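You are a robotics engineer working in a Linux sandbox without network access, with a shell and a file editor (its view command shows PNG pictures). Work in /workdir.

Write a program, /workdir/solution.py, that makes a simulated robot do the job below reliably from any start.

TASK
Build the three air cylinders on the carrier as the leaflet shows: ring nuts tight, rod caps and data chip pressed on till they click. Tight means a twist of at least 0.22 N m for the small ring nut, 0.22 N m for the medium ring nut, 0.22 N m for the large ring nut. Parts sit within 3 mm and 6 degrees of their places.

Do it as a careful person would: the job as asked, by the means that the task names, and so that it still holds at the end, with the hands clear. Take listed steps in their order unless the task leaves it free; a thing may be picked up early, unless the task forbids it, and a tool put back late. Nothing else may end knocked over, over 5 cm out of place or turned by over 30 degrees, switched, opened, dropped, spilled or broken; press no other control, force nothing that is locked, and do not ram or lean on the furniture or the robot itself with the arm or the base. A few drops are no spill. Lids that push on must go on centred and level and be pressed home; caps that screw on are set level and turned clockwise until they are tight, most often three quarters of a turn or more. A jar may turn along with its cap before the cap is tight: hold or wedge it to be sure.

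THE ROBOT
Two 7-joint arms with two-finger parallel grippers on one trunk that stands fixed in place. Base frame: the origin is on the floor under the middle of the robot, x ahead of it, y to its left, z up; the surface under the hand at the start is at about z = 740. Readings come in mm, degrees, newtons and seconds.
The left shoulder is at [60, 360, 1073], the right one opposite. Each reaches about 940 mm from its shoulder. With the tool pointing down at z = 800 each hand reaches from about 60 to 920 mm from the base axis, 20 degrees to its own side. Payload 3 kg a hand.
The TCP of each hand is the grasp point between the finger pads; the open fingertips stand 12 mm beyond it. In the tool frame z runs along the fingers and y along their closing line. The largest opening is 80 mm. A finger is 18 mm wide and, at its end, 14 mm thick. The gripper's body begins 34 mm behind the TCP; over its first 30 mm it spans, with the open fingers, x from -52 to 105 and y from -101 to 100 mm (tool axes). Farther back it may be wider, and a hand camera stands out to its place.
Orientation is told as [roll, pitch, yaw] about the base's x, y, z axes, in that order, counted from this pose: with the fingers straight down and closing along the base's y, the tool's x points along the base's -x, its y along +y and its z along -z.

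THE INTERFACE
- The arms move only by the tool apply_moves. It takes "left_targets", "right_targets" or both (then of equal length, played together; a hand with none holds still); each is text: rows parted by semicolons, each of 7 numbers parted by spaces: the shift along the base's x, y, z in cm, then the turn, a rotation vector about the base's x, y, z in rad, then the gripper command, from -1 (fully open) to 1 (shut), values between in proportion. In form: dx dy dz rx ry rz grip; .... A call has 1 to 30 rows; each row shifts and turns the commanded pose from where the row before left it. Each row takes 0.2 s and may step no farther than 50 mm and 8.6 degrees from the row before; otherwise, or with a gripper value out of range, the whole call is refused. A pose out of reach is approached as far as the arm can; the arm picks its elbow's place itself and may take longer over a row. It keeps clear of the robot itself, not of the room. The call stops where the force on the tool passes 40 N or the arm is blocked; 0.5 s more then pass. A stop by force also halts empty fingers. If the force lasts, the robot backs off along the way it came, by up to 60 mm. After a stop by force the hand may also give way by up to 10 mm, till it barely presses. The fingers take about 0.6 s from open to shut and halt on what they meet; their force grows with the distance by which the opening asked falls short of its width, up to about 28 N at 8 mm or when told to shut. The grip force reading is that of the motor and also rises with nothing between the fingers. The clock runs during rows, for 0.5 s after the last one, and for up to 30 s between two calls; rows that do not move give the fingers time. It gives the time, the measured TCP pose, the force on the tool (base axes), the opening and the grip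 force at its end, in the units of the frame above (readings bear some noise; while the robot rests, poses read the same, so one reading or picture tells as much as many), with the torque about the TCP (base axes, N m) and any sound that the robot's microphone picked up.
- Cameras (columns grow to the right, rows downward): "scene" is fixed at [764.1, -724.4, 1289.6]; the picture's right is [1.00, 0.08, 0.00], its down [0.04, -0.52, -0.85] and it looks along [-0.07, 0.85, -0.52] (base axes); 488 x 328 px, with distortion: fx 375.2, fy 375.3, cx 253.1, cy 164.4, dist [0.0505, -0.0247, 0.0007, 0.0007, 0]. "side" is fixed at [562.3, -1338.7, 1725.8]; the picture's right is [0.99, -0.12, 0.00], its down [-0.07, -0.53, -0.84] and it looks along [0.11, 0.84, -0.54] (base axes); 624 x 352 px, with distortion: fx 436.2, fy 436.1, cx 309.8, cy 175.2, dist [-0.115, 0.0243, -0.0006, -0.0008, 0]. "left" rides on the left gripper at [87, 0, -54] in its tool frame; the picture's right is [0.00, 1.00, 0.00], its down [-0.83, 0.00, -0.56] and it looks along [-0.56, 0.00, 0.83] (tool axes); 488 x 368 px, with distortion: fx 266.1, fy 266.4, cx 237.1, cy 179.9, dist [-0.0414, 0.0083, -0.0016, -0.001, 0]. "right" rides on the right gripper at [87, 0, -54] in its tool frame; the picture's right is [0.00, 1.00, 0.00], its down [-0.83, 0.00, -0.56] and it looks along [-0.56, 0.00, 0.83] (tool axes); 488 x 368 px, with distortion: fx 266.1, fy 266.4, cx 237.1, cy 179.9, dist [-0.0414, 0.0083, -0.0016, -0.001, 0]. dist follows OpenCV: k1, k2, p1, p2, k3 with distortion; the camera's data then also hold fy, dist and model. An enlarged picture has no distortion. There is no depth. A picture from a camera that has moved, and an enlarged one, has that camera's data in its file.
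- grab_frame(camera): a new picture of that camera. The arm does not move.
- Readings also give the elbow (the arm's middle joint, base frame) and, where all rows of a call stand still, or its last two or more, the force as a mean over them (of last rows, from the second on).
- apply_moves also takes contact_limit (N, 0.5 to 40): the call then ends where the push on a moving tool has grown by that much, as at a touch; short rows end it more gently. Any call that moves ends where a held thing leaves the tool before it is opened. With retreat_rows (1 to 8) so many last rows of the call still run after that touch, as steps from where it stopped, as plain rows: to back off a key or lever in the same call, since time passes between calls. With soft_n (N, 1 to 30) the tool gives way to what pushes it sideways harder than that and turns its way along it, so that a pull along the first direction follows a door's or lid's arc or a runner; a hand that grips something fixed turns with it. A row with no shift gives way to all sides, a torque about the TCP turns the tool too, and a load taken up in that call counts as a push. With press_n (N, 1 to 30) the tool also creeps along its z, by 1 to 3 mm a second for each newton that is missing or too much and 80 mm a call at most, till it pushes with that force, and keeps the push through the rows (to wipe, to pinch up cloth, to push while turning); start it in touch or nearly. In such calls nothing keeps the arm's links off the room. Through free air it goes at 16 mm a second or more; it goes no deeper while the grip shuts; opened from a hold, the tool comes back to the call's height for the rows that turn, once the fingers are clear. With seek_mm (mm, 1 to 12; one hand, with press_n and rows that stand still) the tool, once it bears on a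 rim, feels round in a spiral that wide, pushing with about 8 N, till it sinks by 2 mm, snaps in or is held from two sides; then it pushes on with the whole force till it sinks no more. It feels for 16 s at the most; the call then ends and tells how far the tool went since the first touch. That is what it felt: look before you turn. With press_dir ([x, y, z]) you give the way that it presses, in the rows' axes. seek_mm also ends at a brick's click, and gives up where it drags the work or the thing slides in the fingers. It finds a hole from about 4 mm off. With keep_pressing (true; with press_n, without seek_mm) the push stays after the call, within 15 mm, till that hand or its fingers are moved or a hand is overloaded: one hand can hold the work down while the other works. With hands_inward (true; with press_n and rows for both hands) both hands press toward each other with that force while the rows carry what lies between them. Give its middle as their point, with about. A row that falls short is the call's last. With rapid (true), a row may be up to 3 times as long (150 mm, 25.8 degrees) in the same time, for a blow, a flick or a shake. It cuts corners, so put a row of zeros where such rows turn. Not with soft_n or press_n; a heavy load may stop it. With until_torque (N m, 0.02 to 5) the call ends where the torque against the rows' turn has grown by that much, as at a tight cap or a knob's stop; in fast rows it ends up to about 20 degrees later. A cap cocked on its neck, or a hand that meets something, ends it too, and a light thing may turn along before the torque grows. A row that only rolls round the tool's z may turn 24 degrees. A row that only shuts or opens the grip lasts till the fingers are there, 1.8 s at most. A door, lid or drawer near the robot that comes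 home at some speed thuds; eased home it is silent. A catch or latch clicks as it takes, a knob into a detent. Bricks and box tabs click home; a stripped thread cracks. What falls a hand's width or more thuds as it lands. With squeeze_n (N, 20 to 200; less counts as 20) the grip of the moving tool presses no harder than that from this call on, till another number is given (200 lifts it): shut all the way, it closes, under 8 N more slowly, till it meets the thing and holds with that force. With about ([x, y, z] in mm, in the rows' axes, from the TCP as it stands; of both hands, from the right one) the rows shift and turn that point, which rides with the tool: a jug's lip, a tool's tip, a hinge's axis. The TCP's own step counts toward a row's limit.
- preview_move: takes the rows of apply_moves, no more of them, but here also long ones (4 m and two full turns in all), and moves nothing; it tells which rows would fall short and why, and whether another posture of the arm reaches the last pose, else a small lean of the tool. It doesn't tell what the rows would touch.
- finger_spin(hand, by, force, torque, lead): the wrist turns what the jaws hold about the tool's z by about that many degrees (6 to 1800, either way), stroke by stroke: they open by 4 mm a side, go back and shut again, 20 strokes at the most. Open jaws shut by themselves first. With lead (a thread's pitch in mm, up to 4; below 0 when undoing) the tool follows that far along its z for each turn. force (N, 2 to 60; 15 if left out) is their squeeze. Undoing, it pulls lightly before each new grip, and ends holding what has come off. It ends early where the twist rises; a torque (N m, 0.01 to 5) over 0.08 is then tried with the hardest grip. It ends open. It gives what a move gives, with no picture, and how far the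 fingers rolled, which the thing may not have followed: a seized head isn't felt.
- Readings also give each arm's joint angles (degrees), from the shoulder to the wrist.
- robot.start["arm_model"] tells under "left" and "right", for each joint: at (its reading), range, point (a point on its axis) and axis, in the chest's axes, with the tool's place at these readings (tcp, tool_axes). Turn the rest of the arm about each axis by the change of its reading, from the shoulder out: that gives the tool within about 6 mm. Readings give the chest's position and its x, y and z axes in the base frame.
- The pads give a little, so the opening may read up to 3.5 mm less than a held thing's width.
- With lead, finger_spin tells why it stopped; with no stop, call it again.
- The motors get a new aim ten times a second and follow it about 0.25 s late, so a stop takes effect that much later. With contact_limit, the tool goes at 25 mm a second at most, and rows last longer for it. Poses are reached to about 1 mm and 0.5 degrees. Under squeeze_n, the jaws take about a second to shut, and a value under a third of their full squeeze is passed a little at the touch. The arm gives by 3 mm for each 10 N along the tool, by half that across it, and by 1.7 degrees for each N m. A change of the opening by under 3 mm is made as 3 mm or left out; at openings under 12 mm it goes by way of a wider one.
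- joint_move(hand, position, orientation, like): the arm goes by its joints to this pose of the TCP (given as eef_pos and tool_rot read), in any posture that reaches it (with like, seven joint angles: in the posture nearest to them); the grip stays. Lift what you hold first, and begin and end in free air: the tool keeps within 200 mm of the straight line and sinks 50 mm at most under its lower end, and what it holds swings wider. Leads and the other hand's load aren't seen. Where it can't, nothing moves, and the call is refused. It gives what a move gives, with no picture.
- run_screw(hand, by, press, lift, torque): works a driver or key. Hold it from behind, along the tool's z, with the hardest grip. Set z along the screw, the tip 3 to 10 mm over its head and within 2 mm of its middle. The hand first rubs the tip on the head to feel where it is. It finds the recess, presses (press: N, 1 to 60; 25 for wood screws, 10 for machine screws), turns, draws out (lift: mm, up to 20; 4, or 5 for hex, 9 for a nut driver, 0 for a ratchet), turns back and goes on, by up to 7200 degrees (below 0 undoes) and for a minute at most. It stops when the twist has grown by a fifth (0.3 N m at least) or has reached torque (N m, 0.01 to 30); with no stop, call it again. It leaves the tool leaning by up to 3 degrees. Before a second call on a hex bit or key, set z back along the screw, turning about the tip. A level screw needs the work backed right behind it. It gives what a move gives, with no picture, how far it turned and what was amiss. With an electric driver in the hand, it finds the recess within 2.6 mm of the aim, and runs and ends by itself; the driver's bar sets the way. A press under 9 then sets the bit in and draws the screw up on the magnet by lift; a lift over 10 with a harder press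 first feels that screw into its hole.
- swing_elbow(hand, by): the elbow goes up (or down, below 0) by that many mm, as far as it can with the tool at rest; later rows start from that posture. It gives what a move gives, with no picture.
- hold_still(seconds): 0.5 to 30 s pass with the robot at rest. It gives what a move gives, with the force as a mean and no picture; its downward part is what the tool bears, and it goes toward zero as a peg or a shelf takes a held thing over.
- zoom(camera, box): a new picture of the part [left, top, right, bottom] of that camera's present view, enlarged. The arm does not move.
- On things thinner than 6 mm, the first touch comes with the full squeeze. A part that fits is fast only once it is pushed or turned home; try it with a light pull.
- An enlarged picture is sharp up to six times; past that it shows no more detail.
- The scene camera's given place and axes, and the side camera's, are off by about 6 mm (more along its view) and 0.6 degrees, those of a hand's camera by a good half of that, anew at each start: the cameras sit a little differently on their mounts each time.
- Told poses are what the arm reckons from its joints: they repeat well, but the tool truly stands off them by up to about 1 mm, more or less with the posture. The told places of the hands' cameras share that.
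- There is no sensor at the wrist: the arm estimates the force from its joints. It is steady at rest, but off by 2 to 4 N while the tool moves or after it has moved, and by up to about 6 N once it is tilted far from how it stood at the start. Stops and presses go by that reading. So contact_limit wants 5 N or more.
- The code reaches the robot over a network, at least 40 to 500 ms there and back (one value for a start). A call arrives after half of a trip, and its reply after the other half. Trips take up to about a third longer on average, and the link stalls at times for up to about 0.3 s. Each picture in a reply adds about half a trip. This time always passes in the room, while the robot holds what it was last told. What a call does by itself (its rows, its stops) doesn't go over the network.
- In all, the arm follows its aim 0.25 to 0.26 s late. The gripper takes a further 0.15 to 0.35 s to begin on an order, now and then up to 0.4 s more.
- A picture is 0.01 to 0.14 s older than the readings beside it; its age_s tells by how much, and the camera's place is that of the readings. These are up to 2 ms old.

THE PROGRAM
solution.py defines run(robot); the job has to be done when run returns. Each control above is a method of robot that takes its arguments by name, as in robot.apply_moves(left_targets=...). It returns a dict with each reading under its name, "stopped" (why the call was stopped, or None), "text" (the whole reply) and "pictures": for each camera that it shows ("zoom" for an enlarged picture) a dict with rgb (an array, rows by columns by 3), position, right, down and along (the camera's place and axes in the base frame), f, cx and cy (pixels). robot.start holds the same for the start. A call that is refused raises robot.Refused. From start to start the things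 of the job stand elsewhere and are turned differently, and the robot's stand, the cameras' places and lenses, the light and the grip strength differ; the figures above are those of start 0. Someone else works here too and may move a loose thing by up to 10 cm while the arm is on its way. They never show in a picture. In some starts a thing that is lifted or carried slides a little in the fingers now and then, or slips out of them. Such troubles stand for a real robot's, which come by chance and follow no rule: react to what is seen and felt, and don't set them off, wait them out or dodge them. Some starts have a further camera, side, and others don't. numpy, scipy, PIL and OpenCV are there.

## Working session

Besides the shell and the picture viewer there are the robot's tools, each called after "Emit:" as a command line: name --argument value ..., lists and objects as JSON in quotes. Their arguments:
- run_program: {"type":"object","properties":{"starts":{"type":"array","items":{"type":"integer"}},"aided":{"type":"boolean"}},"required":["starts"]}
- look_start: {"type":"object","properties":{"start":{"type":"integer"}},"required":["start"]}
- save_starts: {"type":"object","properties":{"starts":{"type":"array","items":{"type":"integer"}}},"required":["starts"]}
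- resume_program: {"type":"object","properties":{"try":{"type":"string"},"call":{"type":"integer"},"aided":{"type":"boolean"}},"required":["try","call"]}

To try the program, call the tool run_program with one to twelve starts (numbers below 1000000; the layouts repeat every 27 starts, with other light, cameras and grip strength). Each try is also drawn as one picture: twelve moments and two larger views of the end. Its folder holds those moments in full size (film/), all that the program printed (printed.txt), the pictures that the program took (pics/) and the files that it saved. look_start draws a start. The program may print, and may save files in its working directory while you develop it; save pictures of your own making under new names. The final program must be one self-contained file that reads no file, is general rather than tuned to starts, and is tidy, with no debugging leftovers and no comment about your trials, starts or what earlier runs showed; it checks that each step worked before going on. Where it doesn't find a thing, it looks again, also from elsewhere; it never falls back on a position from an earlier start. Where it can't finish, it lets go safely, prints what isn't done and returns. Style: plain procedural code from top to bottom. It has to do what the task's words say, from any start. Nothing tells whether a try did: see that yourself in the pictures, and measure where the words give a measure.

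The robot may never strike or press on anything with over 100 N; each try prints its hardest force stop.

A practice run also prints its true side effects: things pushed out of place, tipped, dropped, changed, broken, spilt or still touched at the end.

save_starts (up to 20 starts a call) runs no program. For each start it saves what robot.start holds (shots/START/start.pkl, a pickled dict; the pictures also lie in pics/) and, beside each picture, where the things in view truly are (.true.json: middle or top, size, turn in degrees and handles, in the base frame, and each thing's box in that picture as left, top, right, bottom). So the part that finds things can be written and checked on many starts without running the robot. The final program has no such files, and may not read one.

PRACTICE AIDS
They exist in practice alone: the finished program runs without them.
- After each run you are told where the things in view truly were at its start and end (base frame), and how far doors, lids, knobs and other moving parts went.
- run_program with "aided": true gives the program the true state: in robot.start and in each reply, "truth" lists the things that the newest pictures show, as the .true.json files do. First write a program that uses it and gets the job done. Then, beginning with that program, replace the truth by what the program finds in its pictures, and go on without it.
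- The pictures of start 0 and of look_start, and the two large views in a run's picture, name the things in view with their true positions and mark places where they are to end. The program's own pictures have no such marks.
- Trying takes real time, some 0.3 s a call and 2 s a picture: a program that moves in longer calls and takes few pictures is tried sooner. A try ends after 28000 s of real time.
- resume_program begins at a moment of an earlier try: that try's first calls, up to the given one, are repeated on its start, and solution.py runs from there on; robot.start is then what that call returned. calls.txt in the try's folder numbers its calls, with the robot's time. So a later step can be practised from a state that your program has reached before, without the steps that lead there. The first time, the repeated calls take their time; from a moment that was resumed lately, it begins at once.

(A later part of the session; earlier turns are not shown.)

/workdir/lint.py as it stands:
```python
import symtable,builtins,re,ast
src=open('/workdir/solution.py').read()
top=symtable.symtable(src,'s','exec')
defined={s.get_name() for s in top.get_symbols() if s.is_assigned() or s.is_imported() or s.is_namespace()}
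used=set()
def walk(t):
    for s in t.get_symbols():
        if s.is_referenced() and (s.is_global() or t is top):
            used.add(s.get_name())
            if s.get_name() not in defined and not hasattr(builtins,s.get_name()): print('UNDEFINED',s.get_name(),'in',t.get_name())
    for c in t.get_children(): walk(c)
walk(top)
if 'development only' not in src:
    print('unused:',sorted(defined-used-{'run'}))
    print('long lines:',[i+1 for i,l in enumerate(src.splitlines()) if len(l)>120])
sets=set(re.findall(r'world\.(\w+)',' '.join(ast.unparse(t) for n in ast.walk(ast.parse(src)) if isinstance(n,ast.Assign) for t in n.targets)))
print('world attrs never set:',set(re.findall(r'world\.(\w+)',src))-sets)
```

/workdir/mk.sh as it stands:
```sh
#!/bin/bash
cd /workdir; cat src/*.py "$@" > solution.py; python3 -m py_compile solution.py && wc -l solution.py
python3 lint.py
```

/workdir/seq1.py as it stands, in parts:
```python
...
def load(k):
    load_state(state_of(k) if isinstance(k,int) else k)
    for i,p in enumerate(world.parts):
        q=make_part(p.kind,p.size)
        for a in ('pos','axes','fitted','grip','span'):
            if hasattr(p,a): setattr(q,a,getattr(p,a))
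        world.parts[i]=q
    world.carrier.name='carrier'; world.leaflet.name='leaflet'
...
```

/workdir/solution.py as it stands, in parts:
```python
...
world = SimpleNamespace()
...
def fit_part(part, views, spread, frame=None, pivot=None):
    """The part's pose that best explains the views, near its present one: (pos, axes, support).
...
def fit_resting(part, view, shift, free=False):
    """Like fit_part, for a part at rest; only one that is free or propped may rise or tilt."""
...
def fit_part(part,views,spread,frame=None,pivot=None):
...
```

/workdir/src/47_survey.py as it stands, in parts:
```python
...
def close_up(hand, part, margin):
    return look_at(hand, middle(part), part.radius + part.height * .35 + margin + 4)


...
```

View /tmp/m.png

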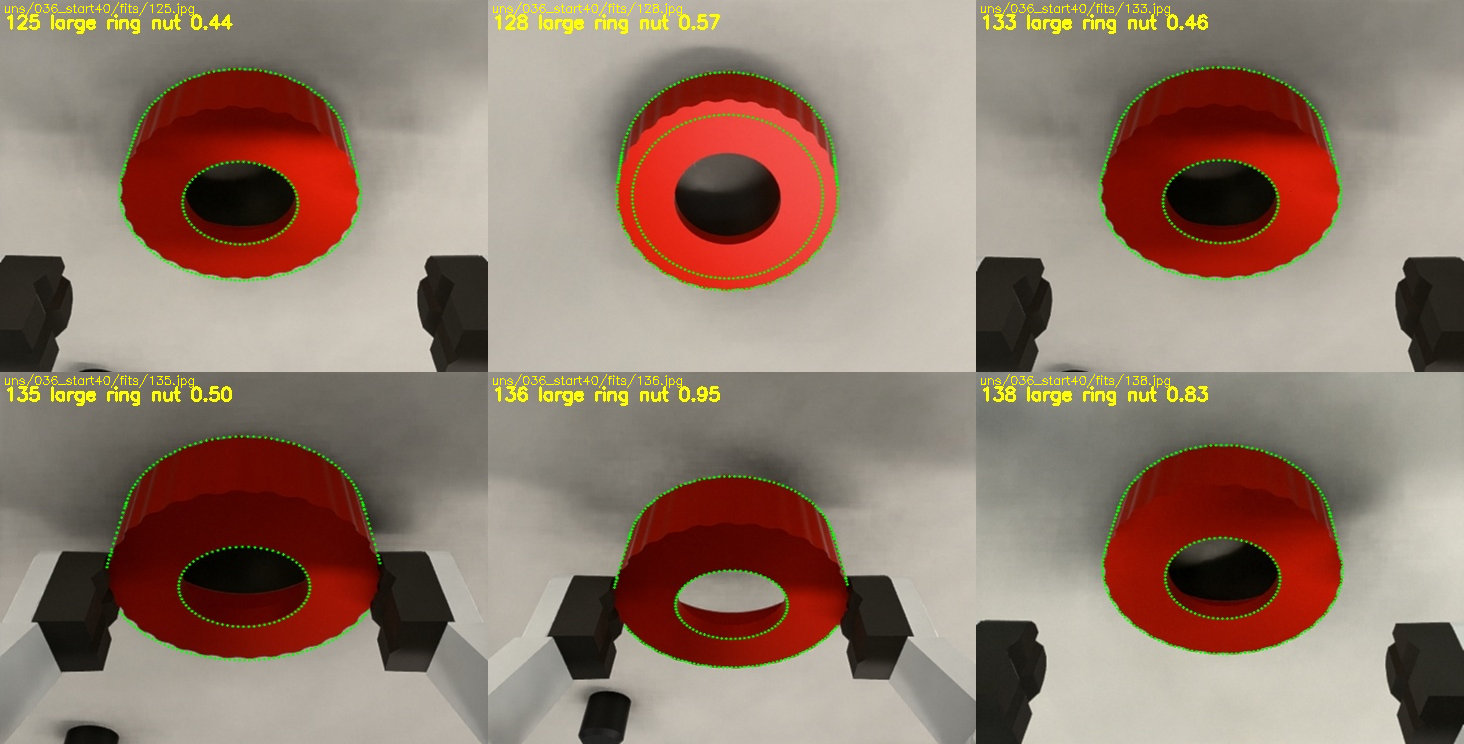

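```bash
cd /workdir && cat src/47_survey.py
```

```text
# ---------------------------------------------------------------- finding things

# The tilts from which a part is tried when it may lean on something.
LEANS = (0, 10, 20, 32, 45, 60, 75, 90, 105, 125, 150, 180)


def table_spots(xs, ys, step):
    x, y = np.meshgrid(np.arange(*xs, step), np.arange(*ys, step))
    return np.stack([x.ravel(), y.ravel(), np.full(x.size, world.table)], 1)


def open_picture(view):
    """1 where the picture may show something new, 0 where the fingers or known parts cover it."""
    shapes = [view.tcp + box_surface(np.array(low) - 1.5, np.array(high) + 1.5, 99) @ view.tool.T
              for low, high in finger_boxes(view.opening)]
    for part in world.parts:
        for r, *ends in solids_of(part) if part.pos is not None else ():
            rims = np.vstack([ring_edge(r, z, 0, (0, 0), 9)[:, :3] for z in ends])
            shapes.append(part.pos + rims @ part.axes.T)
    mask = np.ones(view.rgb.shape[:2], np.float32)
    for shape in shapes:
        if ((shape - view.eye) @ view.axes[2]).min() > 5:
            cv2.fillConvexPoly(mask, cv2.convexHull(project(view, shape).astype(np.int32)), 0)
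    return cv2.copyMakeBorder(mask[2:-2, 2:-2], 2, 2, 2, 2, cv2.BORDER_CONSTANT, value=0)


def scan(view, outlines, eye, spots, yaws, gap):
    """How well the view bears out each of the outlines at each spot, turned there by its yaw."""
    planes, mask = colour_planes(view, .5), open_picture(view)
    contrast = .3 * np.percentile(planes[..., BRIGHT], 70)
    for edges in outlines:
        across = unit(np.cross(edges[:, 3:6], edges[:, :3] - eye))
        across *= np.where((across * edges[:, 6:9]).sum(1) < 0, -gap, gap)[:, None]
        pairs = np.stack([edges[:, :3] + across, edges[:, :3] - across], 1).astype(np.float32)
        keep = np.arange(len(spots))
        for stride in (max(1, len(edges) // 11), 1):
            colours, scores = edges[::stride, 9], np.zeros(len(spots))
            x, y, z = np.moveaxis(pairs[::stride, :, None], -1, 0)
            for some in np.array_split(keep, 1 + len(keep) * len(colours) // 150000):
                c, s = np.cos(np.radians(yaws[some])), np.sin(np.radians(yaws[some]))
                pixels = project(view, np.stack([x * c - y * s, x * s + y * c, z + 0 * c], -1) + spots[some])
                values = pick_plane(planes, pixels, colours)
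                step = (values[:, 0] - values[:, 1]) / contrast
                step = np.where(colours[:, None] == EITHER, np.abs(step), step)
                scores[some] = (np.tanh(step) * sample(mask, pixels[:, 0])).mean(0)
            keep = np.argsort(-scores)[:max(200, len(spots) // 25)]
        yield scores


def find_fixture(kind, views, xs, step):
    """The carrier or the leaflet, or None if the views do not show it."""
    spots, turns = table_spots(xs, (-300, 550), step), np.arange(-30, 31, step / 2)
    spots, yaws = np.repeat(spots, len(turns), 0), np.tile(turns, len(spots))
    thing, eye = make_fixture(kind, spots[0], 0), np.array([-300.0, 0, 330])
    scores = sum(next(scan(view, [shown_edges(thing, eye, 4)], eye, spots, yaws, .5 * step)) for view in views)
    thing = make_fixture(kind, spots[scores.argmax()], yaws[scores.argmax()])
    thing.pos, thing.axes, support = fit_part(thing, views, (5, 5, .01, .01, .01, 2))
    return thing if scores.max() > .25 and support > .4 else None


def template(part, axes, eye):
    """The outline of a part that is turned so and rests on the table, seen from the spot under its middle."""
    stand_in, pos = copy(part), resting(part, axes)
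    stand_in.foot = part.foot if tilt_of(axes) > 70 else 0.0
    edges = own_outline(stand_in, (eye - pos) @ axes, 4.0 if part.radius > 14 else 2.5)
    edges[:, :9] = (edges[:, :9].reshape(-1, 3) @ axes.T).reshape(-1, 9)
    edges[:, :3] += pos
    return edges


def proposals(view, part, spots, tilt):
    """The likeliest poses in a view of a part that has this tilt: (score, pos, axes)."""
    count = 1 + int(np.sin(np.radians(tilt)) * (59.5 if part.height > 50 else 23.5))
    turns = [about_z(heading) @ turn([0, tilt, 0]) for heading in np.arange(count) * 360 / count]
    facing, eye = bearing((view.eye - spots).T), np.array([220.0, 0, 330])
    scores = np.array(list(scan(view, [template(part, axes, eye) for axes in turns], eye, spots, facing,
                                1.2 if part.kind == "piston" else 2.0)))
    choice, scores, found = scores.argmax(0), scores.max(0), []
    for _ in range(3):
        best = scores.argmax()
        axes = about_z(facing[best]) @ turns[choice[best]]
        found.append((scores[best], spots[best] + resting(part, axes), axes))
        scores[apart(spots, spots[best]) < 22] = 0
    return found


def recognise(view, part, proposal, free=False):
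    """Tries a proposed pose in a close-up: (support, pos, axes, part)."""
    trial = copy(part)
    score, trial.pos, trial.axes = proposal
    if score < .05:
        return 0.0, trial.pos, trial.axes, part
    pos, axes, support = fit_resting(trial, view, 2.0 if free else 1.2, free)
    shown = len(outline(part, pos, axes, view)) / len(own_outline(part, (view.eye - pos) @ axes, 1.2))
    sunk = not free and carrier_gap(part_points(part, pos, axes)).min() < -3
    return min(support * min(1.0, shown / .7), .5 if sunk else 1.0), pos, axes, part


def missing():
    return [part for part in world.parts if part.pos is None]


def loose():
    """The parts that are neither fitted nor held."""
    return [part for part in world.parts if not part.fitted and all(part is not p for p in world.held.values())]


def taken(place, *leave_out):
    """Whether a known part stands at that place."""
    known = obstacles(*leave_out)
    return (apart(known[:, :2], place[:2]) < known[:, 2] + 3).any()


def open_spots(view):
    """Places on the table that the view shows."""
    spots = table_spots((500, 1020), (-420, 720), 2.5)
    spots = spots[in_picture(view, project(view, spots))]
    back = (spots - world.leaflet.pos) @ world.leaflet.axes[:, 0]
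    sight = view.eye + (spots - view.eye) * np.array([.55, .7, .85, 1])[:, None, None]
    covered = (back > -5) & (leaflet_gap(sight.reshape(-1, 3)).reshape(4, -1) < 8).any(0)
    return spots[~covered]


def identify(view, part, place, toppled):
    """Which of the parts of this one's colour a close-up shows, and how it rests: (support, pos, axes, part)."""
    dark = (BLACK, EITHER)
    rivals = [p for p in loose() if (p.colour == part.colour or p.colour in dark and part.colour in dark)
              and (p.pos is None or apart(p.pos, place) < 130 or not toppled)]
    spots = table_spots(place[0] + np.array([-24, 25]), place[1] + np.array([-24, 25]), 1.5)
    best = max((recognise(view, p, proposals(view, p, spots, tilt)[0])
                for p in rivals for tilt in p.tilts[:3 if toppled else 1]), key=lambda found: found[0])
    if toppled and .25 < best[0] < .85:
        leans = sorted((proposals(view, part, spots[::2], tilt)[0] for tilt in LEANS), key=lambda lean: -lean[0])
        for lean in leans[:6]:
            found = recognise(view, part, lean, True) if best[0] < .85 else best
            best = found if found[0] > best[0] + .05 else best
    return best


def find_parts(hand, toppled=False):
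    """Looks for the missing parts from where the hand is; they stand on the table unless they may have toppled."""
    view, tried = grab(hand), []
    spots = open_spots(view)
    spots = spots if toppled else spots[carrier_gap(spots) > 6]
    ranked = [(score, part, pos + axes[:, 2] * part.height / 2) for part in missing()
              for tilt in part.tilts[:3 if toppled else 1] for score, pos, axes in proposals(view, part, spots, tilt)]
    for score, part, place in sorted(ranked, key=lambda r: -r[0]):
        again = any(p is part and apart(place, other) < 12 for p, other in tried)
        if score < (.08 if part.kind == "piston" else .2) or part.pos is not None or taken(place) or again:
            continue
        tried.append((part, place))
        close = look_at(hand, place, max(part.radius + .35 * part.height + 14, 42))
        support, pos, axes, winner = identify(close, part, place, toppled)
        sure = support > (.82 if winner.kind == "rod cap" or winner.pos is not None else .7)
        if sure and not taken(pos + axes[:, 2] * winner.height / 2, winner):
            winner.pos, winner.axes = pos, axes
            tell_ends(winner, close)


def look_out(hand, x, y, yaw=0.0):
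    world.opening[hand] = 80.0
    travel(hand, within_reach(hand, np.array([x, y, world.table + 270, yaw, 0])))


def search(lookouts, toppled=False):
    """Looks round the table from one place after another until every part is found."""
    for hand, x, y, yaw in lookouts:
        if missing():
            park(OTHER[hand])
            look_out(hand, x, y, yaw)
            find_parts(hand, toppled)
    if missing():
        raise Trouble(f"the {missing()[0].name} is nowhere to be seen")


def close_up(hand, part, margin):
    return look_at(hand, middle(part), part.radius + part.height * .35 + margin + 4)


def spot_part(hand, part, shift=3.0):
    """Looks at a resting part from where the hand is and corrects its pose. Gives whether it is there."""
    view = close_up(hand, part, 2.5 * shift)
    pos, axes, support = fit_resting(part, view, shift)
    if support > .45:
        part.pos, part.axes = pos, axes
        if world.opening[hand] and not part.fitted:
            tell_ends(part, view)
    return support > .45


def look_round(place):
    """Checks the loose parts round a place from above, and looks for all that are missing."""
    x, y, _ = place
    hand = "left" if y > -20 else "right"
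    near = [(hand, max(x - back, 470), y + aside, yaw)
            for back, aside, yaw in ((100, 0, 0), (60, 80, -40), (60, -80, 40))]
    park(OTHER[hand])
    look_out(*near[0])
    for part in loose():
        if part.pos is not None and apart(part.pos, place) < 150 and not spot_part(hand, part):
            part.pos = None
    search(near + list(LOOKOUTS), True)


def find_again(part):
    """Looks for a lost part, first round the place where it was last."""
    place, part.pos, part.fitted = part.pos, None, False
    for hand in SIDE:
        pose = aim_of(hand)
        if pose[2] < world.table + 150:
            move(hand, within_reach(hand, raised(pose, world.table + 150 - pose[2])))
    look_round(place)


def survey():
    """Finds the carrier, calibrates both cameras on it, and finds the leaflet and the parts."""
    world.carrier = find_fixture("carrier", [grab("left")], (600, 920), 4.0)
    for x, y in ((600, 200), (640, 60), (640, 380)):
        if world.carrier is None:
            send("right", leg(aim_of("right"), parking("right")))
            send("left", leg(aim_of("left"), np.array([x, y, world.table + 270, 0, 0])))
            world.carrier = find_fixture("carrier", [grab("left")], (600, 920), 4.0)
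    if world.carrier is None:
        raise Trouble("the carrier is nowhere to be seen")
    park("left")
    calibrate("right")
    look_out("right", 590, -130)
    calibrate("left")
    views = [grab("right")]
    for x, y in ((600, 300), (680, 170), (680, 420)):
        if world.leaflet is None:
            look_out("left", x, y)
            views.append(grab("left"))
            world.leaflet = find_fixture("leaflet", views, (760, 1100), 6.0)
    if world.leaflet is None:
        raise Trouble("the leaflet is nowhere to be seen")
    find_parts("right")
    find_parts("left")
    search(LOOKOUTS)
    world.front = min(part.pos[0] for part in world.parts)
```

```bash
cd /workdir && cat src/40_plan.py src/45_calib.py
```

```text
# ---------------------------------------------------------------- room for the hand

def box_surface(low, high, spacing):
    lines = [np.linspace(a, b, int(np.ceil((b - a) / spacing)) + 1) for a, b in zip(low, high)]
    grid = np.stack(np.meshgrid(*lines), -1).reshape(-1, 3)
    return grid[((grid == low) | (grid == high)).any(1)]


BODY = np.vstack([box_surface(low, high, spacing) for low, high, spacing in (
    ([-19, -98, -42], [19, 98, -34], 7), ([-25, -104, -70], [25, 104, -42], 9),
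    ([-32, -104, -125], [32, 104, -70], 14), ([-53, -16, -85], [-29, 16, -43], 8),
    ([28, -8, -102], [80, 8, -66], 9), ([75, -17, -86], [115, 17, -58], 8), ([82, -17, -58], [104, 17, -46], 8),
    ([-46, -46, -295], [46, 46, -102], 14))])
WRIST = np.vstack([[[r * np.cos(a), y, r * np.sin(a)] for a in np.arange(0, 6.2, .26) for r, y in
                    [(56, y) for y in range(-56, 127, 14)] + [(r, y) for r in (20, 40) for y in (-62, 130)]],
                   box_surface([0, 55, -46], [200, 135, 46], 15)])


def wrist_of(hand, pose):
    """The wrist's middle: 207 mm behind the TCP and 88 mm off the tool's axis, toward the shoulder."""
    axis = tool_axes(pose)[:, 2]
    back = pose[:3] - 207 * axis
    toward = SHOULDER[hand] - back
    return back + 88 * unit(toward - axis * (toward @ axis))


def stretch(hand, pose):
    return np.linalg.norm(wrist_of(hand, pose) - SHOULDER[hand])


def forearm_slope(hand, pose):
    """The forearm's angle from the vertical, with the elbow up."""
    length, drop = stretch(hand, pose), (SHOULDER[hand] - wrist_of(hand, pose))[2]
    at_wrist = np.arccos(min(1.0, (length ** 2 + FOREARM ** 2 - UPPER_ARM ** 2) / (2 * length * FOREARM)))
    return np.degrees(np.arccos(drop / length) - at_wrist) - 12


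def winding(hand, pose):
    """Roughly the last joint's angle in this pose."""
    return SIDE[hand] * (pose[3] - bearing(pose[:3] - SHOULDER[hand]))


def strain(hand, pose):
    """How awkward a pose is for the arm; infinite where it is out of reach."""
    length, wound = stretch(hand, pose), winding(hand, pose)
    outward, sideways = pose[4] * np.cos(np.radians(wound)), abs(pose[4] * np.sin(np.radians(wound)))
    if not (330 < length < 716 and -201 - abs(pose[4]) / 6 < wound < 100 - .7 * sideways and outward > -48):
        return np.inf
    bend = forearm_slope(hand, pose) - outward
    awkward = abs(wound) / 60 + abs(pose[4]) / 8 + (sideways + max(0.0, -outward)) / 12 + max(0.0, length - 705) / 3
    return awkward + max(0.0, -bend) / 3 if bend > -24 else np.inf


def forearm_of(hand, pose):
    """The wrist's middle and the forearm's axes: toward the elbow, toward the side of its spine, and across."""
    axis, slope = tool_axes(pose)[:, 2], np.radians(forearm_slope(hand, pose))
    level = unit((SHOULDER[hand] - wrist_of(hand, pose)) * [1, 1, 0])
    along, left = level * np.sin(slope) + UP * np.cos(slope), np.cross(level, UP)
    hinge = np.cross(axis, along)
    hinge = unit(hinge * np.sign(hinge @ left) + .1 * left)
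    wrist = pose[:3] - 207 * axis + 88 * unit(np.cross(hinge, axis))
    return wrist, np.array([along, -SIDE[hand] * hinge, np.cross(along, hinge)])


def hand_points(hand, pose, opening):
    """Points all over the fingers, the hand, the wrist and the forearm."""
    fingers = [box_surface(low, high, 5) for low, high in finger_boxes(opening)]
    wrist, axes = forearm_of(hand, pose)
    return np.vstack([pose[:3] + np.vstack(fingers + [BODY]) @ tool_axes(pose).T, wrist + WRIST @ axes])


def columns_of(part):
    """A part as upright columns that stand on the table: rows of x, y, radius and top."""
    slant = np.sqrt(max(0.0, 1 - part.axes[2, 2] ** 2))
    rows = []
    for r, bottom, top in solids_of(part):
        for z in np.linspace(bottom, top, 2 + int(slant * (top - bottom) / 6)):
            centre = part.pos + z * part.axes[:, 2]
            rows.append([centre[0], centre[1], r, centre[2] + r * slant])
    return np.array(rows[1::2] if slant < .05 and part.axes[2, 2] > 0 else rows)


def obstacles(*leave_out):
    kept = [p for p in world.parts if p.pos is not None and not any(p is q for q in leave_out)]
    return np.vstack([columns_of(p) for p in kept] + [np.zeros((0, 4))])


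def leaflet_gap(points):
    if world.leaflet is None:
        return np.full(len(points), np.inf)
    back, across, height = ((points - world.leaflet.pos) @ world.leaflet.axes).T
    sheet = height * np.cos(LEAFLET_SLOPE) - back * np.sin(LEAFLET_SLOPE)
    return np.max([np.abs(across) - LEAFLET_HALF, sheet, height - LEAFLET_LENGTH * np.sin(LEAFLET_SLOPE)], 0)


def carrier_gap(points):
    local = (points - world.carrier.pos) @ world.carrier.axes
    blocks = [(PLATE_MIDDLE, PLATE_HALF, PLATE_TOP), (SOCKET, 12.3, SOCKET_TOP)]
    blocks += [(xy, half, POCKET_TOP) for xy, half in zip(POCKETS, POCKET_HALF)]
    return np.min([np.maximum((np.abs(local[:, :2] - xy) - half).max(1), local[:, 2] - top)
                   for xy, half, top in blocks], 0)


def clearance(points, columns, far=30.0):
    """The least gap between the points and the parts, the carrier and the leaflet."""
    gap = min(far, leaflet_gap(points).min() - 2)
    points = points[points[:, 2] < max(columns[:, 3].max(initial=0), world.table + POCKET_TOP) + far]
    if not len(points):
        return gap
    low, high = points.min(0) - far, points.max(0) + far
    near = columns[((columns[:, :2] + columns[:, 2:3] > low[:2]) & (columns[:, :2] - columns[:, 2:3] < high[:2])).all(1)
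                   & (columns[:, 3] > low[2])]
    aside = np.hypot(points[:, 0, None] - near[:, 0], points[:, 1, None] - near[:, 1]) - near[:, 2]
    gap = np.maximum(aside, points[:, 2, None] - near[:, 3]).min(initial=gap)
    return min(gap, carrier_gap(points).min())


def part_points(part, pos, axes):
    """Points round a part's rims, were it placed so."""
    rims = [ring_edge(r, z, 0, (0, 0), 6)[:, :3] for r, bottom, top in solids_of(part)
            for z in np.linspace(bottom, top, 2 + int((top - bottom) / 12))]
    return pos + np.vstack(rims) @ axes.T


def carried(pose, grip):
    """Where a held part is when the hand stands in this pose: (pos, axes)."""
    tool = tool_axes(pose)
    return pose[:3] + tool @ grip[0], tool @ grip[1]


def travel_clearance(hand, poses, columns):
    part = world.held[hand]
    gaps = []
    for pose in poses:
        points = hand_points(hand, pose, max(opening_of(hand), world.opening[hand]))
        if part is not None:
            points = np.vstack([points, part_points(part, *carried(pose, part.grip))])
        gaps.append(min(clearance(points, columns), points[:, 2].min() - world.table))
    return min(gaps)


def within_reach(hand, pose):
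    """The pose, drawn in toward the shoulder as far as the arm needs it."""
    pose = pose.copy()
    while stretch(hand, pose) > 714:
        pose[:2] -= 2 * unit(pose[:2] - SHOULDER[hand][:2])
    return pose


def lifted_clear(hand, pose, columns, need):
    """The pose, raised until it leaves that much room; None if it never does."""
    for lift in np.arange(0, max(world.table + 330 - pose[2], 1), 12):
        lifted = within_reach(hand, raised(pose, lift))
        if travel_clearance(hand, [lifted], columns) >= need:
            return lifted
    return None


def arch(hand, poses, columns, need):
    """The way through the poses, lifted in one gentle arch over what stands in it; None if there is none."""
    distance = apart(poses[:, None, :2], poses[:, :2])
    for _ in range(6):
        lifted = [lifted_clear(hand, pose, columns, need) for pose in poses]
        if any(pose is None for pose in lifted):
            return None
        heights = np.array(lifted)[:, 2]
        if (heights == poses[:, 2]).all():
            return np.array([poses[0], *lifted[1:-1], poses[-1]])
        heights = np.max(heights - 1.2 * np.maximum(distance - 20, 0), 1)
        poses[:, 2] = np.minimum(np.maximum.accumulate(heights), np.maximum.accumulate(heights[::-1])[::-1])
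    return None


def route(hand, goal):
    """Waypoints across to the goal; the hand makes wide turns with its fingers down.

    A held part is carried low, and as far as may be neither over the carrier nor near the table's edge.
    """
    start, columns, holding = aim_of(hand), obstacles(world.held[hand]), world.held[hand] is not None
    turns = np.array([start[3:], goal[3:]])
    if abs(goal[3] - start[3]) > 45:
        turns = np.array([start[3:], [start[3], 0], [goal[3], 0], goal[3:]])
    turned = np.cumsum([0, *np.linalg.norm(np.diff(turns, axis=0), axis=1) + 1e-6])
    share = np.linspace(0, 1, 2 + int(max(apart(goal, start) / 18, turned[-1] / 9)))
    line = start + share[:, None] * (goal - start)
    line[:, 3:] = np.stack([np.interp(share * turned[-1], turned, angle) for angle in turns.T], 1)
    if holding:
        slope = 1.2 * np.array([apart(line, start), apart(line, goal)])
        line[:, 2] = np.max([start[2] - slope[0], goal[2] - slope[1], 0 * share + min(start[2], goal[2])], 0)
    else:
        line[:, 2] = np.maximum(line[:, 2], goal[2])
    need = min(18.0, travel_clearance(hand, [raised(line[0], 40), raised(line[-1], 40)], columns) - 1)
    ways = []
    for pull in (0, 60, 130):
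        if need > 0 and (not ways or holding and pull < apart(goal, start) / 2):
            poses = arch(hand, line - np.outer(np.sin(np.pi * share), [pull, 0, 0, 0, 0]), columns, need)
            if poses is not None:
                risky = (carrier_gap(poses[:, :3] * [1, 1, 0]) < 25) | (poses[:, 0] < world.front + 50)
                ways.append((np.mean(poses[:, 2] + 100 * risky) + pull / 8, poses))
    if not ways:
        raise Trouble(f"no free way for the {hand} hand")
    return list(min(ways, key=lambda way: way[0])[1])


def in_reach(hand, *goals):
    """Asks the robot whether the arm gets to the first goal on its route, and straight on to the others."""
    try:
        across = route(hand, goals[0])
    except Trouble:
        return False
    poses = across[:-1:1 + len(across) // 20] + across[-1:] + list(goals)
    return "fall short" not in world.robot.preview_move(**rows_for(hand, poses))["text"]


def travel(hand, goal):
    """Takes the hand to a pose over whatever stands in between."""
    goal = np.array(goal, float)
    start, across = aim_of(hand), np.array(route(hand, goal))
    poses = leg(start, across[0]) if across[0, 2] > start[2] + .5 else []
    steps, stride = np.diff(across, axis=0), 38 if world.held[hand] is None else 22
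    effort = np.maximum(np.linalg.norm(steps[:, :3], axis=1) / stride, np.hypot(steps[:, 3], steps[:, 4]) / 7)
    done = np.concatenate([[0], np.cumsum(effort + 1e-6)])
    marks = np.array(leg(np.zeros(5), np.array([done[-1], 0, 0, 0, 0]), 1.0))[:, 0]
    poses += list(np.stack([np.interp(marks, done, column) for column in across.T], 1))
    if across[-1, 2] > goal[2] + .5:
        poses += leg(across[-1], goal)
    stopped = send(hand, poses + [goal])
    if stopped:
        raise Trouble(f"the {hand} arm was stopped on its way ({stopped})")


def parking(hand):
    return np.array([470, 500 * SIDE[hand], world.table + 280, 0, 0])


def park(hand):
    """Takes a hand out of the other one's way."""
    if np.linalg.norm(aim_of(hand)[:3] - parking(hand)[:3]) > 20:
        travel(hand, parking(hand))


# ---------------------------------------------------------------- calibrating the hand cameras

def pad_outline(opening):
    """The dark pads' lower and outer edges on the camera's side, in the tool's frame."""
    h = opening / 2
    return np.vstack([edge for s in (1, -1) for edge in (
        line_edge([7.5, s * (h + 1.5), 10.6], [7.5, s * (h + 8), 10.6], [0, 0, -1], BLACK, .5),
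        line_edge([8.75, s * (h + 9.5), -3], [7.6, s * (h + 9.6), 9], [0, -s, 0], BLACK, 1))])


def solve_mount(views, pad_view):
    """How the camera sits, from views of the carrier and of the pads: (mount, carrier, support)."""
    carrier, told = world.carrier, world.mount[pad_view.hand]
    rows, seen, yaws = [], [], []
    for view in views:
        pos, axes, support = fit_part(carrier, [view], (6, 6, 5, .01, .01, .6), pivot=middle(carrier))
        if support > .5:
            rows.append(np.hstack([-view.tool, np.eye(3)]))
            seen.append(pos - carrier.pos)
            yaws.append(bearing(axes[:, 0]))
    if len(rows) < 3:
        return None, None, 0.0
    first = np.linalg.lstsq(np.vstack(rows + [np.diag([.02] * 5 + [.2])]), np.concatenate(seen + [np.zeros(6)]),
                            rcond=None)[0]

    def placed(x):
        return carrier.pos + x[6:9], about_z(x[9])

    def carrier_target(view):
        def pixels_for(x, points):
            return project(view, placed(x)[0] + points @ placed(x)[1].T, mounted(view, x))
        return (colour_planes(view, .7), pixels_per_mm(view, carrier.pos),
                lambda x: outline(carrier, *placed(x), view), pixels_for)

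    def pad_pixels(x, points):
        return project(pad_view, pad_view.tcp + (points + [0, x[10], 0]) @ pad_view.tool.T, mounted(pad_view, x))

    prior = np.array([*told, 0, 0, 0, np.median(yaws), 0])
    x = prior + np.array([*first[:3], 0, 0, 0, *first[3:], 0, 0])
    spread = np.array([4, 4, 4, .6, .6, .6, 30, 30, 5, 5, 1])
    targets = [carrier_target(view) for view in views]
    x, _ = refine(targets, x, np.concatenate([x[:3], prior[3:]]), spread, (2.0, 1.2))
    pad_edges, pad_planes = pad_outline(pad_view.opening), colour_planes(pad_view, .7)
    rise = np.arange(-12, 12.1, .4)[:, None] * np.array([0, 0, -1, 0, 0, 0, 0, 0, 1, 0, 0])
    pixel_sets = np.stack([pad_pixels(x + r, pad_edges[:, :3]) for r in rise], 1)
    scores = edge_scores(colour_planes(pad_view, 2.0), pad_edges, lambda p: pad_pixels(x, p), pixel_sets, 20)
    x = x + rise[scores.argmax()]
    targets.append((pad_planes, pixels_per_mm(pad_view, pad_view.tcp), lambda x: pad_edges, pad_pixels))
    x, support = refine(targets, x, prior, spread, (1.5, 1.0, .7, .6))
    return x[:6], make_fixture("carrier", placed(x)[0], x[9]), support


def calibrate(hand):
    """Looks at the carrier from three sides and works out how the hand's camera sits."""
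    side, views = SIDE[hand], []
    world.opening[hand] = 44.0
    offset = np.array([-35.0, 0]) if hand == "left" else np.array([-85.0, -85])
    for yaw in (0, 65 * side, -65 * side):
        pose = within_reach(hand, np.array([*on_carrier(offset, 145), yaw, 0]))
        travel(hand, pose)
        spots = ([-12, 45], [0, -50]) if hand == "left" else ([-5, -45],)
        views += [look_at(hand, on_carrier(xy, POCKET_TOP), 62) for xy in spots]
        if yaw == 0:
            pad_view = look_at(hand, pose[:3] - 5 * UP, 32)
    mount, carrier, support = solve_mount(views, pad_view)
    if support < .6:
        raise Trouble(f"the {hand} camera could not be calibrated on the carrier")
    world.mount[hand], world.carrier, world.table = mount, carrier, carrier.pos[2]
```

```bash
cd /workdir && cat > hov.py <<'E'
import re,glob,sys,collections
import numpy as np
rows=[]
for f in sorted(glob.glob('runs/0[23]*_start*/log.txt')):
    L=open(f).read().splitlines()
    for i,l in enumerate(L):
        m=re.match(r'\s+fit (\d+) (.*?) sup=([\d.]+) pos=\[\s*(\S+)\s+(\S+)\s+(\S+)',l)
        if m and '(held)' not in m[2] and i and (L[i-1].startswith('== state') and 'lost' not in L[i-1]):
            rows.append((float(m[3]),f,m[1],m[2],m[4],m[5],m[6]))
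s=np.array([r[0] for r in rows]); print(len(s),np.percentile(s,[.5,1,2,5,10,25,50]))
for r in sorted(rows)[:45]: print(r)
E
python3 hov.py
```

```text
537 [0.4876 0.5844 0.65   0.71   0.78   0.85   0.93  ]
(0.0, 'runs/031_start18/log.txt', '1800', 'large ring nut', '677.5', '-235.56', '739.94]')
(0.04, 'runs/027_start3/log.txt', '4', 'small barrel', '859.15', '423.07', '783.39]')
(0.44, 'runs/036_start40/log.txt', '125', 'large ring nut', '720.26', '-231.33', '740.49]')
(0.51, 'runs/036_start30/log.txt', '149', 'large ring nut', '703.25', '-255.8', '741.')
(0.54, 'runs/036_start40/log.txt', '104', 'small ring nut', '859.87', '-51.34', '740.49]')
(0.57, 'runs/031_start3/log.txt', '585', 'medium ring nut', '967.25', '51.61', '764.12]')
(0.61, 'runs/028_start16/log.txt', '15', 'medium barrel', '864.45', '-13.08', '739.93]')
(0.63, 'runs/036_start32/log.txt', '98', 'small ring nut', '878.11', '-46.59', '740.83]')
(0.64, 'runs/036_start38/log.txt', '132', 'medium ring nut', '739.69', '594.27', '739.46]')
(0.65, 'runs/028_start17/log.txt', '116', 'medium ring nut', '581.34', '559.8', '739.85]')
(0.65, 'runs/028_start22/log.txt', '130', 'medium ring nut', '717.69', '589.75', '740.37]')
(0.65, 'runs/036_start33/log.txt', '18', 'medium barrel', '822.', '-36.54', '739.43]')
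(0.65, 'runs/036_start34/log.txt', '119', 'large ring nut', '738.95', '-252.42', '740.87]')
(0.66, 'runs/028_start15/log.txt', '95', 'medium ring nut', '587.78', '565.69', '739.59]')
(0.66, 'runs/036_start32/log.txt', '121', 'medium ring nut', '573.84', '526.92', '740.83]')
(0.66, 'runs/036_start33/log.txt', '100', 'small ring nut', '862.64', '-102.55', '739.43]')
(0.67, 'runs/036_start34/log.txt', '20', 'medium barrel', '837.34', '-85.21', '740.87]')
(0.67, 'runs/036_start40/log.txt', '153', 'medium rod cap', '843.26', '-272.77', '740.49]')
(0.68, 'runs/036_start35/log.txt', '16', 'medium barrel', '825.9', '-81.3', '739.78]')
(0.68, 'runs/036_start40/log.txt', '22', 'medium barrel', '760.01', '-90.38', '740.49]')
(0.69, 'runs/028_start3/log.txt', '124', 'medium ring nut', '647.28', '588.14', '739.81]')
(0.69, 'runs/036_start30/log.txt', '31', 'medium barrel', '802.51', '-49.12', '741.')
(0.7, 'runs/028_start2/log.txt', '103', 'medium ring nut', '649.05', '570.63', '739.91]')
(0.7, 'runs/028_start23/log.txt', '14', 'medium barrel', '803.8', '-56.25', '739.7')
(0.7, 'runs/036_start31/log.txt', '120', 'medium ring nut', '559.07', '526.93', '739.78]')
(0.7, 'runs/036_start36/log.txt', '107', 'medium ring nut', '626.73', '569.84', '740.18]')
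(0.71, 'runs/027_start2/log.txt', '5', 'medium ring nut', '649.35', '570.59', '739.87]')
(0.71, 'runs/031_start23/log.txt', '188', 'large guide bush', '921.23', '438.7', '739.9')
(0.72, 'runs/028_start20/log.txt', '13', 'medium barrel', '790.08', '-43.71', '740.81]')
(0.72, 'runs/028_start23/log.txt', '80', 'large guide bush', '921.15', '439.72', '739.69]')
(0.72, 'runs/031_start25/log.txt', '232', 'medium ring nut', '663.97', '459.36', '740.12]')
(0.73, 'runs/028_start19/log.txt', '92', 'small ring nut', '851.82', '-130.29', '740.93]')
(0.73, 'runs/031_start18/log.txt', '14', 'small barrel', '836.11', '331.41', '739.94]')
(0.73, 'runs/031_start24/log.txt', '43', 'medium barrel', '824.87', '-79.75', '740.16]')
(0.73, 'runs/036_start35/log.txt', '128', 'medium ring nut', '592.32', '561.87', '739.77]')
(0.73, 'runs/036_start39/log.txt', '18', 'medium barrel', '836.15', '-37.97', '739.7')
(0.74, 'runs/031_start20/log.txt', '45', 'medium barrel', '790.8', '-43.88', '740.7')
(0.75, 'runs/028_start4/log.txt', '105', 'medium ring nut', '558.74', '528.05', '739.63]')
(0.75, 'runs/031_start15/log.txt', '1460', 'medium ring nut', '587.15', '566.34', '739.58]')
(0.75, 'runs/031_start15/log.txt', '7', 'small barrel', '853.77', '352.93', '739.58]')
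(0.75, 'runs/031_start18/log.txt', '23', 'medium barrel', '889.17', '12.06', '739.94]')
(0.75, 'runs/036_start29/log.txt', '119', 'medium ring nut', '649.23', '571.18', '739.85]')
(0.75, 'runs/036_start34/log.txt', '111', 'medium ring nut', '621.03', '562.2', '740.87]')
(0.75, 'runs/036_start36/log.txt', '16', 'medium barrel', '780.29', '-69.96', '740.18]')
(0.75, 'runs/036_start37/log.txt', '31', 'large barrel', '729.67', '-94.4', '740.5')
```

```bash
cd /workdir && python3 - <<'E'
import re
s=open('src/47_survey.py').read()
old='''    view = close_up(hand, part, 2.5 * shift)
    pos, axes, support = fit_resting(part, view, shift)
    if support > .45:
        part.pos, part.axes = pos, axes
'''
new='''    view, trial = close_up(hand, part, 2.5 * shift), copy(part)
    trial.pos, trial.axes, support = fit_resting(part, view, shift)
    if .2 < support < .6:  # the hand may stand a little higher or lower than the arm tells
        support = max(support, fit_part(trial, [view], (.6, .6, .6, .01, .01, .01))[2] - .1)
    if support > .45:
        part.pos, part.axes = trial.pos, trial.axes
'''
assert old in s
open('src/47_survey.py','w').write(s.replace(old,new))
E
./mk.sh && cat off.py | head -40; cat > zf.py <<'E'
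import pickle,glob,sys,re
import solution as S, numpy as np
from types import SimpleNamespace
from copy import copy
np.set_printoptions(precision=2,suppress=True)
out=[]
for f in sorted(glob.glob('runs/036_start*/fits/*.pkl')+glob.glob('runs/031_start1[58]/fits/*.pkl')[:0]):
    try: part,views,spread,frame,pivot,parts,(pos,axes,sup)=pickle.load(open(f,'rb'))
    except Exception as e: print(f,e); continue
    if frame is not None or not .2<sup<.6 or spread[0]<2.9 and spread[0]!=.8: continue
    st=sorted(glob.glob(f.split('/fits')[0]+'/state_survey.pkl'))[0]
    vars(S.world).update(pickle.load(open(st,'rb'))[0]); S.world.parts=parts
    v=SimpleNamespace(**views[0]); t=copy(part); t.pos,t.axes=pos,axes
    p2,a2,s2=S.fit_part(t,[v],(.6,.6,.6,.01,.01,.01))
    print(f[5:],part.name,spread[0],round(sup,2),'->',round(s2,2),p2-pos)
E
python3 zf.py
```

```text
1808 solution.py
unused: []
long lines: []
world attrs never set: set()
import sys,pickle,json,glob,time,os
exec(''.join(open(f).read() for f in sorted(glob.glob('/workdir/src/*.py'))))
np.set_printoptions(precision=2,suppress=True,linewidth=200)
def fresh(p):
    q=make_part(p.kind,p.size)
    for a in ('pos','axes','fitted','grip','span'):
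        if hasattr(p,a): setattr(q,a,getattr(p,a))
    return q
def load_state(path):
    d,_,_=pickle.load(open('/workdir/runs/'+path,'rb')); vars(world).update(d)
    old=world.parts; world.parts=[fresh(p) for p in old]
    world.held={h:next((q for p,q in zip(old,world.parts) if p is world.held[h]),None) for h in SIDE}
    world.carrier.name='carrier'; world.leaflet.name='leaflet'
def P(name): return next(p for p in world.parts if p.name==name)
def disk_view(path,hand,opening=80.):
    j=json.load(open(path[:-4]+'.json')); j['rgb']=cv2.imread(path)[:,:,::-1].copy()
    u,_,vt=np.linalg.svd(np.array([j['right'],j['down'],j['along']],float)); A=u@vt; e=np.array(j['position'],float)
    L=world.lens[hand]; u,_,vt=np.linalg.svd(np.array([L['right'],L['down'],L['along']],float)); A0=u@vt
    v=SimpleNamespace(rgb=j['rgb'],hand=hand,f=np.array([j['f'],j.get('fy',j['f'])]),dist=j.get('dist'),centre=np.array([j['cx'],j['cy']])-.5,opening=opening)
    v.tool=A.T@A0@TOOL_DOWN; v.tcp=e-v.tool@np.array([87.,0,-54])
    v.eye,v.axes=mounted(v,world.mount[hand]); return v
def pics(run): return sorted(glob.glob(f'/workdir/runs/{run}/pics/*.png'),key=lambda f:int(os.path.basename(f).split('_')[0]))
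def draw(view,pts,col=(0,255,0),im=None,scale=1):
    if im is None: im=cv2.resize(np.ascontiguousarray(view.rgb[:,:,::-1]),None,fx=scale,fy=scale,interpolation=cv2.INTER_CUBIC)
    for u,v in (project(view,pts)+.5)*scale-.5: cv2.circle(im,(int(u*16),int(v*16)),12,col,-1,cv2.LINE_AA,4)
    return im
036_start30/fits/149.pkl large ring nut 3.0 0.51 -> 0.92 [ 0.77  0.25 -1.15]
036_start30/fits/151.pkl large ring nut 0.8 0.52 -> 0.88 [ 0.66  0.03 -0.82]
036_start31/fits/013.pkl small barrel 0.8 0.56 -> 0.67 [ 0.03  0.01 -0.08]
036_start32/fits/123.pkl medium ring nut 0.8 0.55 -> 0.58 [ 0.36  0.03 -0.28]
036_start33/fits/020.pkl medium barrel 0.8 0.47 -> 0.7 [-1.04 -0.08  0.79]
036_start33/fits/021.pkl medium barrel 0.8 0.58 -> 0.75 [-0.7  -0.05  0.75]
036_start33/fits/102.pkl small ring nut 0.8 0.38 -> 0.97 [-1.62 -0.78  1.01]
036_start33/fits/143.pkl medium rod cap 0.8 0.57 -> 0.5 [-0.44 -0.06  0.28]
036_start34/fits/022.pkl medium barrel 0.8 0.55 -> 0.78 [ 1.9  -0.17 -0.81]
036_start34/fits/023.pkl medium barrel 0.8 0.51 -> 0.76 [ 2.25  0.02 -0.91]
036_start34/fits/121.pkl large ring nut 0.8 0.44 -> 0.96 [ 0.83  0.14 -1.14]
036_start34/fits/141.pkl medium rod cap 0.8 0.51 -> 1.0 [ 0.45  0.09 -0.72]
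036_start35/fits/018.pkl medium barrel 0.8 0.58 -> 0.73 [-0.95 -0.52  0.39]
036_start35/fits/130.pkl medium ring nut 0.8 0.56 -> 0.57 [ 0.17  0.12 -0.17]
036_start38/fits/162.pkl medium rod cap 0.8 0.51 -> 0.67 [-0.51 -0.06  0.63]
036_start39/fits/020.pkl medium barrel 0.8 0.48 -> 0.61 [ 0.64  0.91 -0.37]
036_start39/fits/021.pkl medium barrel 0.8 0.44 -> 0.64 [ 0.74  0.96 -0.43]
036_start39/fits/128.pkl medium ring nut 3.0 0.57 -> 0.65 [-0.35 -0.09  0.46]
036_start39/fits/135.pkl medium ring nut 0.8 0.45 -> 0.66 [-0.05  1.16 -1.13]
036_start40/fits/024.pkl medium barrel 0.8 0.54 -> 0.83 [ 0.81 -0.86 -1.05]
036_start40/fits/025.pkl medium barrel 0.8 0.57 -> 0.93 [ 0.73 -0.74 -1.14]
036_start40/fits/104.pkl small ring nut 3.0 0.54 -> 0.99 [ 1.66  1.76 -0.95]
036_start40/fits/106.pkl small ring nut 0.8 0.45 -> 0.81 [ 0.91  1.28 -0.92]
036_start40/fits/125.pkl large ring nut 3.0 0.44 -> 0.93 [ 0.75  0.02 -1.17]
036_start40/fits/129.pkl large ring nut 3.0 0.45 -> 0.93 [ 0.77  0.01 -1.15]
036_start40/fits/133.pkl large ring nut 3.0 0.46 -> 0.92 [ 0.73  0.1  -1.11]
036_start40/fits/135.pkl large ring nut 0.8 0.5 -> 0.97 [ 0.68  0.15 -0.81]
036_start40/fits/155.pkl medium rod cap 0.8 0.5 -> 0.88 [ 0.69  0.08 -0.56]
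```

```bash
cd /workdir && grep -h "^stopped" runs/0[23]*_start*/log.txt | sort | uniq -c | sort -rn | cut -c1-200; ./mk.sh && cp -r src bak/src_v4 && cp solution.py bak/solution_v4.py && md5sum solution.py && grep -n -i -E "open\(|pickle|truth|DEV|debug" solution.py
```

```text
      3 stopped: neither hand can get at the large ring nut
      2 stopped: neither hand can get at the medium ring nut
      2 stopped: FAIL medium barrel the medium barrel is nowhere to be seen
      1 stopped: the small ring nut is nowhere to be seen
      1 stopped: the large guide bush is nowhere to be seen
      1 stopped: neither hand can get at the small piston
      1 stopped: FAIL small rod cap the small rod cap could not be fitted
      1 stopped: FAIL small piston the small piston is nowhere to be seen
      1 stopped: FAIL small piston the medium barrel is nowhere to be seen
      1 stopped: FAIL small barrel there is no room to set the small barrel down
      1 stopped: FAIL small barrel the small barrel is nowhere to be seen
      1 stopped: FAIL medium rod cap the large barrel is nowhere to be seen
      1 stopped: FAIL medium ring nut neither hand can get at the medium ring nut
      1 stopped: FAIL medium piston the small piston is nowhere to be seen
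      1 stopped: FAIL medium barrel neither hand can get at the medium barrel
      1 stopped: FAIL large barrel the medium barrel is nowhere to be seen
      1 stopped: FAIL large barrel the large barrel is nowhere to be seen
      1 stopped: FAIL large barrel no free way for the left hand
      1 stopped [60.8, 50.5, -50.1, 144.4, -160.6, 72.5, 34.9] [250.9, 147.9, 1232.8] [600.1, 394.7, 831.5] [0.2, 85.2, -176.3]
1808 solution.py
unused: []
long lines: []
world attrs never set: set()
992bc8296e0571f9d0706eee48e84bf2  solution.py
```

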